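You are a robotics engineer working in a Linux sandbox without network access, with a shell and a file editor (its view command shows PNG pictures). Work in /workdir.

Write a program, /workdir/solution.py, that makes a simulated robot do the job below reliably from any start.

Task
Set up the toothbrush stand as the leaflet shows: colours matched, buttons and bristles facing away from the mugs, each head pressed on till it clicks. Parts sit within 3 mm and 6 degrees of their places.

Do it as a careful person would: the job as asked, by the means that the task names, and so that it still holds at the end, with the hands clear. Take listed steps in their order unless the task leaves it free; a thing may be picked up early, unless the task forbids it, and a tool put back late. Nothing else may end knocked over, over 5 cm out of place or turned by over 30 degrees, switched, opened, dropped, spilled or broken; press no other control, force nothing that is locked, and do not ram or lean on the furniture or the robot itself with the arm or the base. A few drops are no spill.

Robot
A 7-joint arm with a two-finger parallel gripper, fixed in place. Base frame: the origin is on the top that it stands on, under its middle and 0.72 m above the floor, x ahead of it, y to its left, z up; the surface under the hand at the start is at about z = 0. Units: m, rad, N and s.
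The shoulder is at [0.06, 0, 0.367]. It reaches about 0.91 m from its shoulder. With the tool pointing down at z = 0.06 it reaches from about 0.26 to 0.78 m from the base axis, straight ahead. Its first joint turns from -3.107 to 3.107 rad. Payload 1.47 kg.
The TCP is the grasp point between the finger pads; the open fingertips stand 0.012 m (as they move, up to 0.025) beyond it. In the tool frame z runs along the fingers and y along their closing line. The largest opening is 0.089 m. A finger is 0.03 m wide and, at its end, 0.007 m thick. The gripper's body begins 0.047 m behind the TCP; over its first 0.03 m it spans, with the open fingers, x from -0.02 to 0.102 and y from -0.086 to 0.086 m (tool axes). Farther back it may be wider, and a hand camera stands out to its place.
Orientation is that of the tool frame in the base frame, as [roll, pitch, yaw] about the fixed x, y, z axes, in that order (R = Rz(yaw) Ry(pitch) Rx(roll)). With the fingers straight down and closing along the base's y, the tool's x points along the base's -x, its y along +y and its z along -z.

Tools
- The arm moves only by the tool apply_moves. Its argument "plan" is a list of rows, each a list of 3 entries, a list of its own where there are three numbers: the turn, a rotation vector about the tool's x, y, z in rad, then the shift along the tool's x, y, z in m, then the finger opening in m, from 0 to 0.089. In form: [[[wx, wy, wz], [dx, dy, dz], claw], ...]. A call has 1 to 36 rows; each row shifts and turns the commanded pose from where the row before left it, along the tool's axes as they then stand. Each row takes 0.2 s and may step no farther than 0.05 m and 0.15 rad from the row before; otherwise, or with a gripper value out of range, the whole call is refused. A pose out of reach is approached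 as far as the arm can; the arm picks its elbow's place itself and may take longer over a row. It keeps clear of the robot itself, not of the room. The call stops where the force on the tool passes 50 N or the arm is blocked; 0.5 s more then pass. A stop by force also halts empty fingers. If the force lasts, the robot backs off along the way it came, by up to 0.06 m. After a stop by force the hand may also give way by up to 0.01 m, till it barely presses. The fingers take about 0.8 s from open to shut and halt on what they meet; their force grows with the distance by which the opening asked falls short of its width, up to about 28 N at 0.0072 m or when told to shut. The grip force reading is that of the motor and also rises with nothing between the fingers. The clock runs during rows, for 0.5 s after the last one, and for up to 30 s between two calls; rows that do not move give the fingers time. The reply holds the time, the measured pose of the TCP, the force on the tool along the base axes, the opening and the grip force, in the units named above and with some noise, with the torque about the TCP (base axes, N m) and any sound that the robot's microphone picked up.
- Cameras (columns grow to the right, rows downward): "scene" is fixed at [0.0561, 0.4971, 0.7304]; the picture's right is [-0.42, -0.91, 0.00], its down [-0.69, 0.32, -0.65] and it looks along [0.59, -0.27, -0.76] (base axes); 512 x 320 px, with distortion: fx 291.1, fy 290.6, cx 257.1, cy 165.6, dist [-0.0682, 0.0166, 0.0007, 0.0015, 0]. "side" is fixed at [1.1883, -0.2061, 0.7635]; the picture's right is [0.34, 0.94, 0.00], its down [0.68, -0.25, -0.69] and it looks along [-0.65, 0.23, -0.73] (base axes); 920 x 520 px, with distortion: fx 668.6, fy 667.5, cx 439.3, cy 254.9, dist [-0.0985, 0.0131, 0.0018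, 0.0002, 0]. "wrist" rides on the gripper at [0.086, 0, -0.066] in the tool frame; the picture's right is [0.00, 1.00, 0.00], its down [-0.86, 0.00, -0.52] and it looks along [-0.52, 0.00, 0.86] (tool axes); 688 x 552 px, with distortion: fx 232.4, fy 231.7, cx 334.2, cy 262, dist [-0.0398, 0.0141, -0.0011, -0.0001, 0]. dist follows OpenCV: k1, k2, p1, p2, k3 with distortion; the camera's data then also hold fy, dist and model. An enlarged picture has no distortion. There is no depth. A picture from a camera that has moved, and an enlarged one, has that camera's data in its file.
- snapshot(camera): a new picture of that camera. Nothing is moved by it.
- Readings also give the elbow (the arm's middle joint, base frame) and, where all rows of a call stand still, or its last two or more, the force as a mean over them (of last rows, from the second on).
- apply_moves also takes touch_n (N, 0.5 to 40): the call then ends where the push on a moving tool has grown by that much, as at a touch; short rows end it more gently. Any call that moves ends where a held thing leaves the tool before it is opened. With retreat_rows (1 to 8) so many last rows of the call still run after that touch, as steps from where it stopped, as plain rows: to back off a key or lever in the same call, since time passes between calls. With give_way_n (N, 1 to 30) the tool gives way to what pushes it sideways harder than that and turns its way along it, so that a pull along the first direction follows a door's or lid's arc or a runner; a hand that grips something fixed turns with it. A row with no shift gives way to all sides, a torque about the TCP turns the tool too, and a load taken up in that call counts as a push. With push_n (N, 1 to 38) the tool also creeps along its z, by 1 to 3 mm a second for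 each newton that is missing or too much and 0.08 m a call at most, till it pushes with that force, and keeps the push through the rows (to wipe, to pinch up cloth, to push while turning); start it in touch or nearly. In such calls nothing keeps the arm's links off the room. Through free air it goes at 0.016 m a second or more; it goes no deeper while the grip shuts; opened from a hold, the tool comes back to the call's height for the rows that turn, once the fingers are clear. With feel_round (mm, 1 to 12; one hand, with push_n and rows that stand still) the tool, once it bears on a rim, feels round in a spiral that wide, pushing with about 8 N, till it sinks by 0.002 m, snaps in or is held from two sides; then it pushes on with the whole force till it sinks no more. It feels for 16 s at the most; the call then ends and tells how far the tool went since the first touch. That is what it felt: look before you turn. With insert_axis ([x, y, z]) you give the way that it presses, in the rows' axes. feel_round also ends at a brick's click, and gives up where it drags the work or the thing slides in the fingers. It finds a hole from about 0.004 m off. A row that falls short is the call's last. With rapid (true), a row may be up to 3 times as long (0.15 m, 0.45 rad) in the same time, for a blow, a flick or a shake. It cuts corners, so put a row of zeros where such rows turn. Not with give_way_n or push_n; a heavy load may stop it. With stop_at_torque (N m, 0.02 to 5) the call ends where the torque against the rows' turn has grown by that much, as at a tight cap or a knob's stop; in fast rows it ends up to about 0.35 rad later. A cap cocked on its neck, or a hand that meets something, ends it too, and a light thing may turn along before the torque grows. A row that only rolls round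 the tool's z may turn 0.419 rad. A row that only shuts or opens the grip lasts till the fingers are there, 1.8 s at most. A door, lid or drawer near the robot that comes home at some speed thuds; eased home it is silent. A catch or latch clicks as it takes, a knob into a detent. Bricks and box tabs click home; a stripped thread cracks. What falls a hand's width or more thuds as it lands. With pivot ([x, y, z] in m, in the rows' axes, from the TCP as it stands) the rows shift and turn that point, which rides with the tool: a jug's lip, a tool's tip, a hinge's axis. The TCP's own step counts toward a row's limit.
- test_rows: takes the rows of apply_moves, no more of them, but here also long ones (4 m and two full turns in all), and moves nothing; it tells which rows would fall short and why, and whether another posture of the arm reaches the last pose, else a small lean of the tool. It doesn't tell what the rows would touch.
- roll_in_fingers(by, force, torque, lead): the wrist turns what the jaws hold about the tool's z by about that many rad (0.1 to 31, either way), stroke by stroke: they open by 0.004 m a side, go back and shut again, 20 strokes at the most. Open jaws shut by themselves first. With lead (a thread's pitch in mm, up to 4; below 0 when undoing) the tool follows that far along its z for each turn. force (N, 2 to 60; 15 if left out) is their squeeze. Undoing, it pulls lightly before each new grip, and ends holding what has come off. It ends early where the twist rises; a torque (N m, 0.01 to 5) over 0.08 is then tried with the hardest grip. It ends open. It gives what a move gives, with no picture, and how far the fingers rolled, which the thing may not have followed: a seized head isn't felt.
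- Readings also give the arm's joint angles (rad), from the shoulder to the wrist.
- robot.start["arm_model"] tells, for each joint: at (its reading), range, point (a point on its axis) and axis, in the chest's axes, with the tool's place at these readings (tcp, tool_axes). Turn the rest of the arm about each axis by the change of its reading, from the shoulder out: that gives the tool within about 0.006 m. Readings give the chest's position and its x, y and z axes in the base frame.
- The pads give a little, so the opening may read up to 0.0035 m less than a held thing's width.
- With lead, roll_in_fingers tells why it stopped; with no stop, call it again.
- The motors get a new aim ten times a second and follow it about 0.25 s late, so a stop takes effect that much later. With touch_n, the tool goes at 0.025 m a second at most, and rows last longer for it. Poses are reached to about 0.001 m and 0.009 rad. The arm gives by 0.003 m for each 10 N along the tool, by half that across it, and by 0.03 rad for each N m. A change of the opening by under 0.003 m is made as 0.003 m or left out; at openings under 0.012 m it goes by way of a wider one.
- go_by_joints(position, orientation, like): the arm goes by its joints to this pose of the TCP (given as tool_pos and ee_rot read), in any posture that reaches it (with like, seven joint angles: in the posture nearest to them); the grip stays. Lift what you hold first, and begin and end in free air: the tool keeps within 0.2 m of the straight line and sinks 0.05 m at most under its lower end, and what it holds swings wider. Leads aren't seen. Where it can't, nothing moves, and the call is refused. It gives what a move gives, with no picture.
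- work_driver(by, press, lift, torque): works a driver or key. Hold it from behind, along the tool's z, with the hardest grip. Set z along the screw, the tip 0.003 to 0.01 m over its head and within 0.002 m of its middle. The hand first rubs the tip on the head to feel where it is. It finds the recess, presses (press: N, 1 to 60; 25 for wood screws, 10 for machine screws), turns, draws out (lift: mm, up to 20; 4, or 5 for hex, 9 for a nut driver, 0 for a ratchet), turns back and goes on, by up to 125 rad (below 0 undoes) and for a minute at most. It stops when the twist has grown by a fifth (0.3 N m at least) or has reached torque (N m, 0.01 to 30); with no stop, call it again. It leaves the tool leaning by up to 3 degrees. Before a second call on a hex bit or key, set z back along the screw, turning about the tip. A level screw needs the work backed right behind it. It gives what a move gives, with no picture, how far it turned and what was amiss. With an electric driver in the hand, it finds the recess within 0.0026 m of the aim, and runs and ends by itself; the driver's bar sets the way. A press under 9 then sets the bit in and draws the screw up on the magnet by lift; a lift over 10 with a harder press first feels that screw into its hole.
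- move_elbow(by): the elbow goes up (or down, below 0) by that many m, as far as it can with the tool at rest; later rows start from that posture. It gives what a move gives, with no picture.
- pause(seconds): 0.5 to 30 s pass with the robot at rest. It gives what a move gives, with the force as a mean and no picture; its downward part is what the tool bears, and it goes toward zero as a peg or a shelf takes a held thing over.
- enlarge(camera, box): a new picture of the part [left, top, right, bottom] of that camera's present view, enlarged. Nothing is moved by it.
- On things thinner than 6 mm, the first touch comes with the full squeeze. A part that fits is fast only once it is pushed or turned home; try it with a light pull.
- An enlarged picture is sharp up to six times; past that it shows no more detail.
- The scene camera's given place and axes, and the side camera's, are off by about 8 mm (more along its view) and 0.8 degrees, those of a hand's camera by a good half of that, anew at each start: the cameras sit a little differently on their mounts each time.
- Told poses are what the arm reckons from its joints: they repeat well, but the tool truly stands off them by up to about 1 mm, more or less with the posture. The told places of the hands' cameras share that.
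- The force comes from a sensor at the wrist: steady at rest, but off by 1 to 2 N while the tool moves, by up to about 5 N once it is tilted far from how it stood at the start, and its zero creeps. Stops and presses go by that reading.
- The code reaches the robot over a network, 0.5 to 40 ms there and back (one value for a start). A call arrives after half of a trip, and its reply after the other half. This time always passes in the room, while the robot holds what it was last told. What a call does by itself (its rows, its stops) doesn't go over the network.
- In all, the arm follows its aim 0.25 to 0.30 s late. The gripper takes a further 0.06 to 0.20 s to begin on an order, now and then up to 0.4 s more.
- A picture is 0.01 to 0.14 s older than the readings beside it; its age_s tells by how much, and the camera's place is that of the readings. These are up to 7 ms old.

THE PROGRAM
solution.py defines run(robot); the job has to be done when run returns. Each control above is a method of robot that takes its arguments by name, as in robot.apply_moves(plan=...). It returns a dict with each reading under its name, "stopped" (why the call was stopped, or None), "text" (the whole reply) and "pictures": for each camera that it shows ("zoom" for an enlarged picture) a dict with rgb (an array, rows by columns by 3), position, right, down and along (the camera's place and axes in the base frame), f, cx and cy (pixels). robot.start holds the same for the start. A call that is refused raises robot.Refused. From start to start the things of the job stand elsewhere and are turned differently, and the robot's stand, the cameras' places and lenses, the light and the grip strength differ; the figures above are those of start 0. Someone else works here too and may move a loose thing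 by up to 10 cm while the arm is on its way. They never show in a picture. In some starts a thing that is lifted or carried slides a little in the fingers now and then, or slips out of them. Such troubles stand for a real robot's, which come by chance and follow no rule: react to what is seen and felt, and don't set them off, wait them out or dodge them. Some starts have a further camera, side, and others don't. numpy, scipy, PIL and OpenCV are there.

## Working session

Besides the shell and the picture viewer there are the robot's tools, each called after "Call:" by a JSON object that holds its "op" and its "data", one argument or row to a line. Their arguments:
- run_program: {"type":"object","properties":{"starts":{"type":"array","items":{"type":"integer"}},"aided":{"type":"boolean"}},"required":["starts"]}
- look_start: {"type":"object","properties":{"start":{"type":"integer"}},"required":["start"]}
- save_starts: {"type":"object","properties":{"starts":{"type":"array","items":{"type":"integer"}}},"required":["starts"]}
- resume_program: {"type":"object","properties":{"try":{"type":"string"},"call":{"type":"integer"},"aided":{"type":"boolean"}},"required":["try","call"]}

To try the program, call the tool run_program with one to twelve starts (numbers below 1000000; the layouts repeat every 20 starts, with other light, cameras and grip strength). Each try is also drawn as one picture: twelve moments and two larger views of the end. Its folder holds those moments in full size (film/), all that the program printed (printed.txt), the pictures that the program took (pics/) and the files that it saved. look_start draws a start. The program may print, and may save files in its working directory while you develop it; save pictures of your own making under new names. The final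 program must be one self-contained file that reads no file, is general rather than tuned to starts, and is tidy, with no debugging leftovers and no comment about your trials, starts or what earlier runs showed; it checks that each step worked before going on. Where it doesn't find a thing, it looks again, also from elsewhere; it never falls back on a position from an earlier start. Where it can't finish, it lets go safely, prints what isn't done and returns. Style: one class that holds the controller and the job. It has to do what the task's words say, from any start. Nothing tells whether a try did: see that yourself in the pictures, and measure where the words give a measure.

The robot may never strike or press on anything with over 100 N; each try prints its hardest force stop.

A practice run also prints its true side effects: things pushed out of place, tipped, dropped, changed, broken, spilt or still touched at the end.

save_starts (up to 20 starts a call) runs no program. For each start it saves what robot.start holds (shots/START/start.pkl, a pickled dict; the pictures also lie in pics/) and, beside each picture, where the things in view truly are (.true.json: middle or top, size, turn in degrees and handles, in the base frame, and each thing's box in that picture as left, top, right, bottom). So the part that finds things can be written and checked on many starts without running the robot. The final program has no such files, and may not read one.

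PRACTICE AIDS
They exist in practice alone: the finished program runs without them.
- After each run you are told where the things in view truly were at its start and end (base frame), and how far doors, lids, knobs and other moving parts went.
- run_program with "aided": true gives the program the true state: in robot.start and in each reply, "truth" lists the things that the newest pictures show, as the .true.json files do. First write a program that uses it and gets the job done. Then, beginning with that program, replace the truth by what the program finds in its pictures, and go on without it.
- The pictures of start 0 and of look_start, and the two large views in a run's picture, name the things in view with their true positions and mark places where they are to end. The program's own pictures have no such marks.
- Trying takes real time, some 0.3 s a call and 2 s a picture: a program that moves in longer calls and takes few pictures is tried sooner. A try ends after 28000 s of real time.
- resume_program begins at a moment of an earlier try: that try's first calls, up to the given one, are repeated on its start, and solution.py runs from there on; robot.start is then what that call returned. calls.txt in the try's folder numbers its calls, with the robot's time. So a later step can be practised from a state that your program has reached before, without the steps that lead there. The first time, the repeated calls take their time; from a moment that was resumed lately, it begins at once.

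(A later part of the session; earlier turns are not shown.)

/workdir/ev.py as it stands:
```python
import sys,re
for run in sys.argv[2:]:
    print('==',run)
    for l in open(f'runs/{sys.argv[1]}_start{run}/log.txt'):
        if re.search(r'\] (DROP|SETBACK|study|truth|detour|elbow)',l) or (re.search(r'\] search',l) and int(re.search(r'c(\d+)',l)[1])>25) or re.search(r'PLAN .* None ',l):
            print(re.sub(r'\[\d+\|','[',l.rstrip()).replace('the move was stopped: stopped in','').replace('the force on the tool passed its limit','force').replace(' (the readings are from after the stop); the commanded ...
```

```bash
cd /workdir && python3 ev.py 015 305 307 311 313 315 | cut -c1-125
```

```text
== 305
[c73] DROP pink mug (541.7,-140.0,118.3) yaw 1.7 tilt 0.4
[c74] SETBACK the pink mug slipped out of the fingers
[c92] search pink mug None 1.77 (547.0,-153.8,8.0) yaw 0.0 tilt 0.0
[c144] DROP tube (354.8,408.9,30.8) yaw 69.6 tilt 2.1
[c231] DROP blue handle (526.3,205.9,41.6) yaw 138.3 tilt 0.4
[c232] SETBACK the blue handle slipped out of the fingers
[c250] search blue handle None 1.62 (483.3,226.3,20.1) yaw -150.3 tilt 80.1
[c257] elbow 0.054445046616286796
[c258] study blue handle 1.64 (483.7,226.1,20.1) yaw -151.7 tilt 80.3 lowest 0.006954046008870682
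[c258] search green ring None 1.12 (315.5,-132.7,52.7) yaw -2.3 tilt 73.7
[c266] study green ring 0.56 (313.8,-133.8,50.5) yaw 11.5 tilt 74.5 lowest 0.04128134793599208
[c266] truth blue toothbrush handle [0.457, 0.156, 0.034] 170.0 80
[c266] truth green marker ring [0.464, 0.161, 0.014] -106.0 10
[c266] PLAN blue handle None 1.1 lean 1.4 heading 41 (568.1,244.0,21.2) yaw -136.7 tilt 80.3
[c303] search green ring None 1.95 (462.9,161.2,8.0) yaw 0.0 tilt 0.0
[c303] truth blue toothbrush handle [0.558, 0.167, 0.022] 173.0 90
[c303] PLAN blue handle None 1.0 lean 1.0 heading 40 (425.0,245.0,8.0) yaw -122.6 tilt 0.0
[c399] DROP green ring (462.6,85.3,197.6) yaw -0.1 tilt 0.2
[c400] SETBACK the green ring slipped out of the fingers
[c418] search green ring None 1.82 (455.4,111.0,26.5) yaw -0.3 tilt 18.1
[c426] study green ring 1.82 (456.1,109.1,25.1) yaw -0.3 tilt 0.3 lowest 0.02508134950591443
[c447] PLAN head None 0.2 lean -0.0 heading 75 (530.0,200.0,8.0) yaw 135.1 tilt 0.0
[c467] PLAN head None 0.0 lean -0.0 heading 90 (545.0,155.0,8.0) yaw 135.1 tilt 0.0
[c468] elbow 0.05385830156019944
[c477] DROP head (534.0,184.8,34.7) yaw 138.3 tilt 1.0
[c478] SETBACK the head slipped out of the fingers
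[c496] search head None 1.43 (509.8,197.8,15.1) yaw -95.1 tilt 90.6
[c504] study head 1.73 (510.0,197.3,14.3) yaw -98.2 tilt 90.9 lowest 0.006807890535074907
[c504] PLAN head None 1.3 lean 1.6 heading 349 (567.7,177.3,15.5) yaw -68.2 tilt 90.9
[c514] elbow 0.05889025361248079
[c522] PLAN head None 1.8 lean -0.9 heading 170 (575.0,125.0,8.0) yaw -68.3 tilt 0.0
[c534] elbow 0.06941951544036334
[c543] PLAN head None 0.2 lean -0.0 heading 300 (560.0,170.0,8.0) yaw 135.1 tilt 0.0
[c544] elbow 0.14604454007489226
[c564] PLAN head None 0.0 lean -0.0 heading 90 (605.0,125.0,8.0) yaw 135.1 tilt 0.0
[c565] elbow 0.09205572795266381
[c585] PLAN head None 0.0 lean -0.0 heading 90 (560.0,140.0,8.0) yaw 135.1 tilt 0.0
[c606] PLAN head None 0.0 lean -0.0 heading 90 (560.0,140.0,8.0) yaw 135.1 tilt 0.0
[c627] PLAN head None 0.1 lean -0.0 heading 120 (620.0,-130.0,8.0) yaw 135.1 tilt 0.0
[c628] elbow 0.05317864079634471
[c648] PLAN head None 0.0 lean -0.0 heading 90 (575.0,-160.0,8.0) yaw 135.1 tilt 0.0
[c669] PLAN head None 0.0 lean -0.0 heading 90 (620.0,-205.0,8.0) yaw 135.1 tilt 0.0
[c690] PLAN head None 0.1 lean -0.0 heading 60 (665.0,-40.0,8.0) yaw 135.1 tilt 0.0
[c711] PLAN head None 0.0 lean -0.0 heading 90 (665.0,-40.0,8.0) yaw 135.1 tilt 0.0
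[c732] PLAN head None 0.0 lean -0.0 heading 90 (665.0,-40.0,8.0) yaw 135.1 tilt 0.0
[c753] PLAN head None 0.0 lean -0.0 heading 90 (665.0,-40.0,8.0) yaw 135.1 tilt 0.0
[c774] PLAN head None 0.0 lean -0.0 heading 90 (665.0,-40.0,8.0) yaw 135.1 tilt 0.0
[c795] PLAN head None 0.0 lean -0.0 heading 90 (665.0,-40.0,8.0) yaw 135.1 tilt 0.0
[c816] PLAN head None 0.0 lean -0.0 heading 90 (665.0,-40.0,8.0) yaw 135.1 tilt 0.0
[c836] PLAN head None 0.0 lean -0.0 heading 90 (665.0,-40.0,8.0) yaw 135.1 tilt 0.0
[c857] PLAN head None 0.0 lean -0.0 heading 90 (620.0,-205.0,8.0) yaw 135.1 tilt 0.0
[c878] PLAN head None 0.0 lean -0.0 heading 90 (620.0,-205.0,8.0) yaw 135.1 tilt 0.0
[c899] PLAN head None 0.0 lean -0.0 heading 90 (620.0,-205.0,8.0) yaw 135.1 tilt 0.0
[c920] PLAN head None 0.0 lean -0.0 heading 90 (620.0,-205.0,8.0) yaw 135.1 tilt 0.0
[c941] PLAN head None 0.0 lean -0.0 heading 90 (620.0,-205.0,8.0) yaw 135.1 tilt 0.0
[c962] PLAN head None 0.2 lean -0.1 heading 75 (665.0,-160.0,8.0) yaw 135.1 tilt 0.0
[c982] PLAN head None 0.0 lean -0.0 heading 90 (665.0,-130.0,8.0) yaw 135.1 tilt 0.0
[c1003] PLAN head None 0.0 lean -0.0 heading 90 (620.0,-115.0,8.0) yaw 135.1 tilt 0.0
[c1004] elbow 0.0500704182947429
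[c1024] PLAN head None 0.0 lean -0.0 heading 90 (635.0,-115.0,8.0) yaw 135.1 tilt 0.0
[c1045] PLAN head None 0.0 lean -0.0 heading 90 (680.0,-130.0,8.0) yaw 135.1 tilt 0.0
[c1065] PLAN head None 0.0 lean -0.0 heading 90 (635.0,-115.0,8.0) yaw 135.1 tilt 0.0
[c1086] PLAN head None 0.0 lean -0.0 heading 90 (635.0,-115.0,8.0) yaw 135.1 tilt 0.0
[c1107] PLAN head None 0.0 lean -0.0 heading 90 (635.0,-115.0,8.0) yaw 135.1 tilt 0.0
== 307
[c50] DROP green mug (747.7,-228.3,29.6) yaw 2.6 tilt 0.1
[c52] SETBACK the green mug slipped out of the fingers
[c70] search green mug None 1.77 (560.7,106.7,36.0) yaw 26.0 tilt 93.1
[c78] study green mug 1.77 (560.0,106.0,36.3) yaw 25.9 tilt 93.1 lowest 0.008052195074721102
[c78] search pink ring None 1.34 (547.1,134.7,8.0) yaw -0.0 tilt 0.0
[c78] search green ring None 1.85 (484.4,62.5,8.0) yaw -0.0 tilt 0.0
[c78] truth green tooth mug [0.527, 0.097, 0.035] -66.0 93
[c78] PLAN green mug None 1.8 lean 1.5 heading 170 (589.2,100.9,36.3) yaw 100.9 tilt 93.1
[c97] PLAN green mug None 1.0 lean -1.0 heading 350 (605.0,-25.0,8.0) yaw 85.9 tilt 0.0
[c192] DROP tube (384.8,159.8,35.2) yaw 131.3 tilt 1.0
[c235] SETBACK the tube does not go in
[c249] SETBACK the tube is not where it was
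[c266] search tube None 1.75 (654.2,-177.7,24.8) yaw 172.2 tilt 98.3
[c273] elbow 0.054373618925263933
[c274] study tube 1.65 (654.9,-177.2,25.6) yaw 170.5 tilt 98.5 lowest 0.004221547623186297
[c274] truth stand-up toothpaste [0.647, -0.235, 0.017] -8.0 98
[c274] PLAN tube None 1.1 lean -1.0 heading 271 (650.0,-295.0,8.0) yaw 170.5 tilt 0.0
[c285] elbow 0.06789120355597122
[c296] SETBACK the tube is not where it was
[c313] search tube None 1.42 (675.5,-345.3,27.3) yaw 84.8 tilt 103.2
[c313] study tube 0.0 (675.5,-345.3,27.3) yaw 84.8 tilt 103.2 lowest -0.0009123008160122209
[c313] truth stand-up toothpaste [0.737, -0.347, 0.015] -94.0 104
[c350] search tube None 1.13 (675.8,-345.3,27.2) yaw 84.9 tilt 103.1
[c350] study tube 0.0 (675.8,-345.3,27.2) yaw 84.9 tilt 103.1 lowest -0.000871714591190436
[c350] truth stand-up toothpaste [0.737, -0.347, 0.015] -94.0 104
[c404] DROP blue handle (355.3,78.4,45.6) yaw 135.5 tilt 1.4
[c405] SETBACK the blue handle slipped out of the fingers
[c423] search blue handle None 1.78 (327.0,69.5,8.0) yaw 135.6 tilt 0.0
[c423] search tube None 0.84 (676.0,-345.0,27.3) yaw 84.6 tilt 103.4
[c423] study tube 0.0 (676.0,-345.0,27.3) yaw 84.6 tilt 103.4 lowest -0.0013136672938840084
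[c423] truth stand-up toothpaste [0.737, -0.347, 0.014] -93.0 104
[c498] DROP yellow ring (478.9,96.2,123.4) yaw -5.2 tilt 0.2
[c499] SETBACK the yellow ring slipped out of the fingers
[c502] elbow 0.08957796236137117
[c517] search yellow ring None 1.95 (478.2,99.2,8.0) yaw -0.0 tilt 0.0
[c517] search tube None 0.75 None
[c517] truth stand-up toothpaste [0.737, -0.347, 0.014] -93.0 104
[c612] DROP head (554.0,-47.7,169.3) yaw 138.3 tilt 0.4
[c613] SETBACK the head slipped out of the fingers
[c631] search tube None 0.75 None
[c631] search head None 1.09 (597.2,-46.2,12.6) yaw -34.7 tilt 64.9
[c639] study head 1.22 (597.2,-45.6,14.2) yaw -37.8 tilt 65.6 lowest 0.00779539925335033
[c639] truth stand-up toothpaste [0.737, -0.347, 0.014] -93.0 104
[c639] truth brush head [0.591, -0.08, 0.028] -23.0 66
[c639] PLAN head None 5.2 lean -1.2 heading 116 (642.1,68.9,14.4) yaw -37.8 tilt 65.6
[c658] PLAN head None 1.3 lean -0.9 heading 116 (620.0,50.0,8.0) yaw -38.6 tilt 0.0
[c829] search tube None 0.75 None
[c829] truth stand-up toothpaste [0.738, -0.347, 0.014] -93.0 103
== 311
[c94] DROP green mug (662.0,-114.8,29.4) yaw 2.3 tilt 0.0
[c116] DROP tube (288.0,60.0,44.7) yaw -167.3 tilt 0.5
[c205] DROP green handle (356.4,216.1,45.1) yaw 146.2 tilt 0.5
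[c244] SETBACK the green handle does not go in
[c258] SETBACK the green handle is not where it was
[c275] search green handle None 1.81 (671.6,-111.8,20.2) yaw 96.2 tilt 89.7
[c283] study green handle 1.72 (671.9,-111.4,21.4) yaw 96.9 tilt 90.0 lowest 0.007750288506580747
[c283] search blue ring None 1.95 (428.2,217.1,8.0) yaw 0.0 tilt 0.0
[c283] truth green toothbrush handle [0.618, -0.164, 0.022] 135.0 90
[c283] PLAN green handle None 0.8 lean 1.1 heading 128 (620.0,-175.0,8.0) yaw 126.9 tilt 0.0
[c294] SETBACK the green handle slipped out of the fingers
[c312] search green handle None 1.76 (674.8,-113.1,20.8) yaw 86.5 tilt 90.1
[c320] study green handle 1.72 (675.1,-113.1,21.5) yaw 87.4 tilt 90.1 lowest 0.007802820876362285
[c320] truth green toothbrush handle [0.62, -0.165, 0.022] 134.0 90
[c320] PLAN green handle None 0.8 lean 1.1 heading 136 (590.0,-160.0,8.0) yaw 102.4 tilt 0.0
[c371] DROP green ring (468.3,74.9,198.1) yaw -43.2 tilt 0.4
[c372] SETBACK the green ring slipped out of the fingers
[c390] search green ring None 1.97 (551.2,157.3,8.0) yaw 0.0 tilt 0.0
[c390] truth green marker ring [0.551, 0.157, 0.013] 166.0 180
[c633] DROP head (537.4,55.3,182.8) yaw 143.8 tilt 0.6
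[c634] SETBACK the head slipped out of the fingers
[c652] search head None 1.6 (551.4,67.0,13.8) yaw 150.4 tilt 84.4
[c660] study head 1.62 (551.5,66.9,14.1) yaw 149.5 tilt 84.7 lowest 0.00689299977757498
[c660] truth green marker ring [0.463, 0.074, 0.153] 102.0 180
[c660] PLAN head None 0.8 lean -0.8 heading 68 (680.0,-130.0,8.0) yaw 179.5 tilt 0.0
[c743] truth green marker ring [0.463, 0.074, 0.153] 102.0 180
== 313
[c95] DROP yellow mug (605.6,-167.3,67.4) yaw 7.6 tilt 0.5
[c96] SETBACK the yellow mug slipped out of the fingers
[c114] search yellow mug None 1.54 (646.3,-201.1,36.5) yaw 2.1 tilt 93.7
[c122] study yellow mug 1.67 (646.9,-200.8,36.0) yaw 2.9 tilt 93.0 lowest 0.0077802473582867515
[c122] truth yellow tooth mug [0.682, -0.21, 0.035] -106.0 93
[c122] PLAN head None 0.1 lean -0.0 heading 120 (665.0,-310.0,8.0) yaw 134.6 tilt 0.0
[c143] PLAN head None 1.9 lean -0.3 heading 300 (545.0,-325.0,8.0) yaw 134.6 tilt 0.0
[c165] PLAN yellow mug None 1.7 lean -1.5 heading 162 (683.2,-189.0,36.2) yaw -102.1 tilt 93.0
[c185] PLAN yellow mug None 1.9 lean -1.1 heading 162 (605.0,-295.0,8.0) yaw -86.6 tilt 0.0
[c197] elbow 0.12229244062487499
[c238] DROP tube (333.9,-138.5,29.8) yaw 49.8 tilt 0.2
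[c304] DROP pink handle (507.4,-10.1,59.8) yaw 136.9 tilt 0.2
[c349] SETBACK the pink handle does not go in
[c363] SETBACK the pink handle is not where it was
[c380] search pink handle None 0.86 (496.0,56.9,21.2) yaw 125.1 tilt 90.1
[c388] study pink handle 0.77 (494.8,56.7,20.8) yaw 85.3 tilt 90.0 lowest 0.0071480635467267226
[c388] truth pink toothbrush handle [0.502, 0.062, 0.022] 131.0 90
[c388] PLAN pink handle None 1.6 lean -0.9 heading 135 (665.0,-220.0,8.0) yaw 115.3 tilt 0.0
[c398] SETBACK the pink handle slipped out of the fingers
[c416] search pink handle None 1.54 (601.2,-29.3,20.8) yaw 61.7 tilt 83.3
[c424] study pink handle 1.53 (600.8,-29.8,19.9) yaw 63.2 tilt 83.1 lowest 0.006524073790572186
[c424] search green ring None 1.73 (513.7,-29.1,8.0) yaw -0.0 tilt 0.0
[c424] truth pink toothbrush handle [0.527, -0.039, 0.03] 93.0 83
[c424] PLAN pink handle None 1.5 lean 1.4 heading 124 (570.5,64.2,21.4) yaw 138.2 tilt 83.1
[c443] PLAN pink handle None 0.8 lean 1.0 heading 122 (560.0,-10.0,8.0) yaw 139.5 tilt 0.0
[c561] DROP pink ring (529.2,-69.9,167.6) yaw -29.7 tilt 0.4
[c562] SETBACK the pink ring slipped out of the fingers
[c580] search pink ring None 1.58 (531.3,-64.4,8.0) yaw 0.0 tilt 0.0
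[c633] DROP head (433.9,-6.1,196.7) yaw 133.4 tilt 0.3
[c634] SETBACK the head slipped out of the fingers
[c652] search head None 1.2 (451.3,2.6,8.0) yaw 129.9 tilt 0.0
[c653] elbow 0.07093620528196759
[c662] elbow 0.19262824978342408
[c887] elbow 0.0685770571907317
[c895] elbow 0.052176874083392666
== 315
[c93] DROP blue mug (608.7,-344.0,29.7) yaw -20.3 tilt 0.3
[c94] SETBACK the blue mug slipped out of the fingers
[c112] search blue mug None 2.05 (638.3,-371.4,8.0) yaw 0.0 tilt 0.0
[c142] DROP tube (474.1,56.8,30.1) yaw 122.1 tilt 0.8
[c149] SETBACK  row 7: force at 51 N
[c163] SETBACK the tube is not where it was
[c180] search tube None 1.7 (619.0,-293.8,28.2) yaw -6.2 tilt 99.6
[c188] study tube 1.62 (619.1,-293.5,29.1) yaw -8.5 tilt 99.8 lowest 0.0061548466625557
[c188] truth stand-up toothpaste [0.613, -0.351, 0.019] 173.0 100
[c188] PLAN tube None 1.0 lean -1.3 heading 91 (685.6,-262.8,30.9) yaw -38.5 tilt 99.8
[c207] PLAN tube None 1.0 lean -1.0 heading 92 (620.0,-370.0,8.0) yaw -23.9 tilt 0.0
[c218] elbow 0.06877654400293343
[c226] SETBACK the tube is not where it was
[c243] search tube None 1.62 (585.4,-381.7,28.3) yaw 55.9 tilt 99.7
[c251] study tube 1.5 (585.3,-381.5,29.4) yaw 53.7 tilt 100.2 lowest 0.006048911405598181
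[c251] truth stand-up toothpaste [0.538, -0.347, 0.019] 56.0 100
[c251] PLAN tube None 1.6 lean 1.5 heading 91 (748.6,-285.1,31.3) yaw 113.7 tilt 100.2
[c271] PLAN tube None 1.3 lean -1.0 heading 271 (665.0,-370.0,8.0) yaw 174.1 tilt 0.0
[c271] detour
[c285] elbow 0.0628368392185416
[c297] SETBACK the tube is not where it was
[c314] search tube None 1.43 (728.9,-353.6,26.1) yaw 50.0 tilt 102.9
[c314] study tube 0.0 (728.9,-353.6,26.1) yaw 50.0 tilt 102.9 lowest -0.0013183330495219019
[c314] truth stand-up toothpaste [0.775, -0.389, 0.014] 50.0 103
[c365] DROP pink handle (546.7,-2.6,31.8) yaw 138.7 tilt 0.2
[c499] DROP blue ring (548.2,-49.1,44.3) yaw -1.1 tilt 0.3
[c500] SETBACK the blue ring slipped out of the fingers
[c518] search blue ring None 1.98 (529.2,-44.2,8.0) yaw 0.0 tilt 0.0
[c518] search tube None 1.15 (729.2,-353.9,26.1) yaw 49.3 tilt 102.9
[c518] study tube 0.0 (729.2,-353.9,26.1) yaw 49.3 tilt 102.9 lowest -0.0013257417392310636
[c518] truth stand-up toothpaste [0.775, -0.39, 0.014] 50.0 103
[c683] DROP head (593.2,-109.1,152.2) yaw 126.5 tilt 0.2
[c738] search tube None 0.82 (729.3,-354.0,26.0) yaw 49.5 tilt 102.8
[c738] study tube 0.0 (729.3,-354.0,26.0) yaw 49.5 tilt 102.8 lowest -0.001283902353707643
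[c738] truth stand-up toothpaste [0.775, -0.39, 0.014] 50.0 103
```

```bash
cd /workdir && python3 ev.py 015 302 | head -60 | cut -c1-125;  python3 ev.py 015 317 | head -32 | cut -c1-125
```

```text
== 302
[c45] SETBACK the green mug is not where it was
[c62] search green mug None 2.02 (386.6,-563.7,8.0) yaw 0.0 tilt 0.0
[c71] DROP pink mug (263.3,-344.6,108.4) yaw 29.6 tilt 0.0
[c72] SETBACK the pink mug slipped out of the fingers
[c90] search pink mug None 0.75 None
[c90] truth pink tooth mug [0.278, -0.323, 0.067] -78.0 11
[c126] search pink mug None 1.74 (182.2,-254.5,37.6) yaw -39.2 tilt 102.7
[c134] study pink mug 1.77 (181.8,-255.2,39.0) yaw -39.4 tilt 102.8 lowest -0.0003715735281810753
[c134] truth pink tooth mug [0.149, -0.265, 0.031] 131.0 103
[c155] PLAN blue handle None 0.6 lean 0.3 heading 80 (410.0,-220.0,8.0) yaw 90.0 tilt 0.0
[c165] DROP blue handle (232.1,-119.5,59.8) yaw 93.8 tilt 0.2
[c167] SETBACK  row 3: force at 50 N
[c178] PLAN green handle None 0.1 lean 0.1 heading 80 (395.0,-190.0,8.0) yaw 90.0 tilt 0.0
[c198] PLAN green handle None 0.0 lean -0.0 heading 90 (410.0,-235.0,8.0) yaw 90.0 tilt 0.0
[c201] SETBACK the blue handle is not where it was
[c218] search pink mug None 0.97 (181.9,-267.6,37.9) yaw 14.6 tilt 103.8
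[c226] study pink mug 1.44 (181.7,-267.3,38.9) yaw 15.2 tilt 103.1 lowest -0.0007565789380243604
[c226] search green mug None 1.85 (182.4,-402.0,38.4) yaw -31.6 tilt 103.9
[c235] study green mug 1.72 (182.4,-401.8,39.6) yaw -31.5 tilt 103.8 lowest -0.0008282567748307199
[c235] search yellow mug None 1.69 (205.3,-231.8,44.4) yaw 4.3 tilt 89.8
[c244] study yellow mug 1.73 (205.3,-232.1,44.9) yaw 4.1 tilt 90.1 lowest 0.01657858114632451
[c244] search blue handle None 0.75 None
[c244] truth blue toothbrush handle [0.355, -0.314, 0.039] 81.0 90
[c244] truth pink tooth mug [0.148, -0.272, 0.031] 142.0 103
[c244] truth green tooth mug [0.153, -0.384, 0.031] 58.0 104
[c244] truth yellow tooth mug [0.208, -0.268, 0.045] 7.0 90
[c244] PLAN pink mug None 4.2 lean 0.8 heading 172 (397.4,-536.7,47.7) yaw 30.2 tilt 103.1
[c250] SETBACK the pink mug is not where it was
[c267] search pink mug None 1.52 (182.1,-267.7,38.5) yaw 14.2 tilt 104.3
[c275] study pink mug 1.73 (181.9,-267.4,39.6) yaw 15.0 tilt 103.8 lowest -0.0009213816185358603
[c275] search blue handle None 0.75 None
[c275] truth blue toothbrush handle [0.355, -0.314, 0.039] 81.0 90
[c275] truth pink tooth mug [0.148, -0.272, 0.031] 142.0 103
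[c275] truth green tooth mug [0.153, -0.384, 0.031] 58.0 104
[c275] truth yellow tooth mug [0.208, -0.268, 0.045] 7.0 90
[c275] PLAN pink mug None 4.3 lean 0.8 heading 172 (397.3,-536.7,48.5) yaw 30.0 tilt 103.8
[c281] SETBACK the pink mug is not where it was
[c298] search pink mug None 1.2 (182.0,-268.0,38.5) yaw 15.6 tilt 104.4
[c306] study pink mug 1.72 (181.9,-267.3,38.9) yaw 17.1 tilt 103.1 lowest -0.0008875491234216978
[c306] search blue handle None 0.75 None
[c306] truth blue toothbrush handle [0.355, -0.314, 0.039] 81.0 90
[c306] truth pink tooth mug [0.148, -0.272, 0.031] 142.0 103
[c306] truth green tooth mug [0.153, -0.384, 0.031] 58.0 104
[c306] truth yellow tooth mug [0.208, -0.268, 0.045] 7.0 90
[c306] PLAN pink mug None 4.2 lean 0.8 heading 170 (397.4,-536.6,47.8) yaw 32.1 tilt 103.1
[c312] SETBACK the pink mug is not where it was
[c329] search pink mug None 1.03 (178.2,-262.8,28.6) yaw -21.6 tilt 84.1
[c337] study pink mug 1.68 (181.8,-267.3,38.8) yaw -33.4 tilt 103.1 lowest -0.0009193888809275741
[c337] search blue handle None 0.75 None
[c337] truth blue toothbrush handle [0.355, -0.314, 0.039] 81.0 90
[c337] truth pink tooth mug [0.148, -0.272, 0.031] 142.0 103
[c337] truth green tooth mug [0.153, -0.384, 0.031] 58.0 104
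[c337] truth yellow tooth mug [0.208, -0.268, 0.045] 7.0 90
[c337] PLAN pink mug None 4.2 lean 0.8 heading 221 (397.4,-536.6,47.7) yaw -18.4 tilt 103.1
[c343] SETBACK the pink mug is not where it was
[c360] search pink mug None 1.34 (167.6,-269.0,33.6) yaw 0.1 tilt 106.7
[c368] study pink mug 1.76 (181.7,-267.4,39.2) yaw 1.6 tilt 103.4 lowest -0.0006816214312161811
[c368] search blue handle None 0.75 None
[c368] truth blue toothbrush handle [0.355, -0.314, 0.039] 81.0 90
== 317
[c29] DROP blue mug (649.4,-230.2,30.4) yaw 5.7 tilt 0.2
[c31] SETBACK the blue mug slipped out of the fingers
[c49] search blue mug None 1.95 (632.6,-207.6,8.0) yaw -0.0 tilt 0.0
[c146] DROP tube (408.6,67.9,75.0) yaw 127.1 tilt 0.2
[c148] SETBACK  row 6: force at 50 N
[c150] elbow 0.05708745543682603
[c155] SETBACK the tube slipped out of the fingers
[c173] search blue ring None 1.93 (532.0,119.7,8.0) yaw 0.0 tilt 0.0
[c173] search yellow ring None 1.67 (557.4,48.7,8.0) yaw 0.0 tilt 0.0
[c173] search tube None 1.68 (506.4,84.7,24.4) yaw 79.8 tilt 97.9
[c181] study tube 1.32 (505.9,84.2,24.0) yaw 82.0 tilt 97.8 lowest 0.003419789913791268
[c181] truth stand-up toothpaste [0.564, 0.076, 0.017] 83.0 98
[c181] PLAN blue ring None 0.8 lean -0.2 heading 270 (725.0,-160.0,8.0) yaw -30.4 tilt 0.0
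[c182] elbow 0.06981970057827203
[c199] PLAN pink ring None 0.0 lean -0.0 heading 285 (575.0,170.0,8.0) yaw -0.4 tilt 0.0
[c219] PLAN pink ring None 0.0 lean -0.0 heading 285 (575.0,170.0,8.0) yaw -0.4 tilt 0.0
[c240] PLAN pink ring None 0.0 lean -0.0 heading 285 (575.0,170.0,8.0) yaw -0.4 tilt 0.0
[c250] DROP pink ring (574.8,170.1,29.8) yaw -0.2 tilt 0.1
[c251] SETBACK the pink ring slipped out of the fingers
[c269] search pink ring None 1.55 (576.1,170.0,8.0) yaw -0.0 tilt 0.0
[c269] truth stand-up toothpaste [0.564, 0.076, 0.017] 83.0 98
[c269] PLAN pink ring None 0.0 lean -0.0 heading 285 (575.0,170.0,8.0) yaw -0.4 tilt 0.0
[c280] elbow 0.05462338497081276
[c288] PLAN pink ring None 0.0 lean -0.0 heading 285 (575.0,170.0,8.0) yaw -0.4 tilt 0.0
[c307] PLAN pink ring None 0.0 lean -0.0 heading 285 (575.0,170.0,8.0) yaw -0.4 tilt 0.0
[c327] PLAN pink ring None 0.0 lean -0.0 heading 285 (575.0,170.0,8.0) yaw -0.4 tilt 0.0
[c347] PLAN pink ring None 0.0 lean -0.0 heading 285 (575.0,170.0,8.0) yaw -0.4 tilt 0.0
[c358] elbow 0.050410608646361155
[c367] PLAN green handle None 0.0 lean -0.0 heading 100 (515.0,155.0,8.0) yaw 134.6 tilt 0.0
[c378] DROP green handle (515.0,155.5,29.5) yaw 134.9 tilt 0.5
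[c384] SETBACK  row 10: force at 52 NException ignored on flushing sys.stdout:
BrokenPipeError: [Errno 32] Broken pipe
```

```bash
cd /workdir; ls; wc -l src/*.py; cat build.py; ls runs | tail -30
```

```text
build.py
cal0.npy
cal_fixf.npy
cal_freef,sp.npy
cal_freef.npy
d1.txt
d2.txt
dev.py
dry.py
ds.py
ev.py
h.txt
layouts.pkl
lg.py
lib0.py
m_parts.py
m_rect.py
m_stand.py
mklay.py
mont.py
pics
rp.py
runs
sheet.py
shots
solution.py
src
src_011
start0
stats.py
t1.py
t10.py
t11.py
t12.py
t13.py
t14.py
t15.py
t16.py
t17.py
t18.py
t19.py
t2.py
t20.py
t21.py
t22.py
t23.py
t24.py
t3.py
t4.py
t5.py
t6.py
t7.py
t8.py
t9.py
v
vis0.py
x_drop.py
x_env.py
x_survey.py
  256 src/a_shapes.py
  224 src/b_vision.py
  176 src/c_search.py
  272 src/d_arm.py
   43 src/dbg.py
  196 src/e_look.py
  150 src/f_plan.py
  355 src/g_job.py
    3 src/z_run.py
 1675 total
import sys,glob
final='final' in sys.argv
s=''.join(open(f).read() for f in sorted(glob.glob('/workdir/src/[a-z]_*.py')))
if final: s=''.join(l for l in s.splitlines(True) if '#DBG' not in l)
else:
    s+=open('/workdir/src/dbg.py').read()
    for a in sys.argv[1:]: s+='\n'+open(a).read()
open('/workdir/solution.py','w').write(s)
compile(s,'solution.py','exec')
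011_start2
011_start4
011_start5
011_start6
011_start7
011_start8
012_start1
013_start100
013_start102
014_start201
014_start203
014_start204
014_start205
014_start206
014_start207
014_start208
014_start209
014_start210
014_start212
014_start218
015_start300
015_start302
015_start305
015_start307
015_start311
015_start313
015_start314
015_start315
015_start317
015_start319
```

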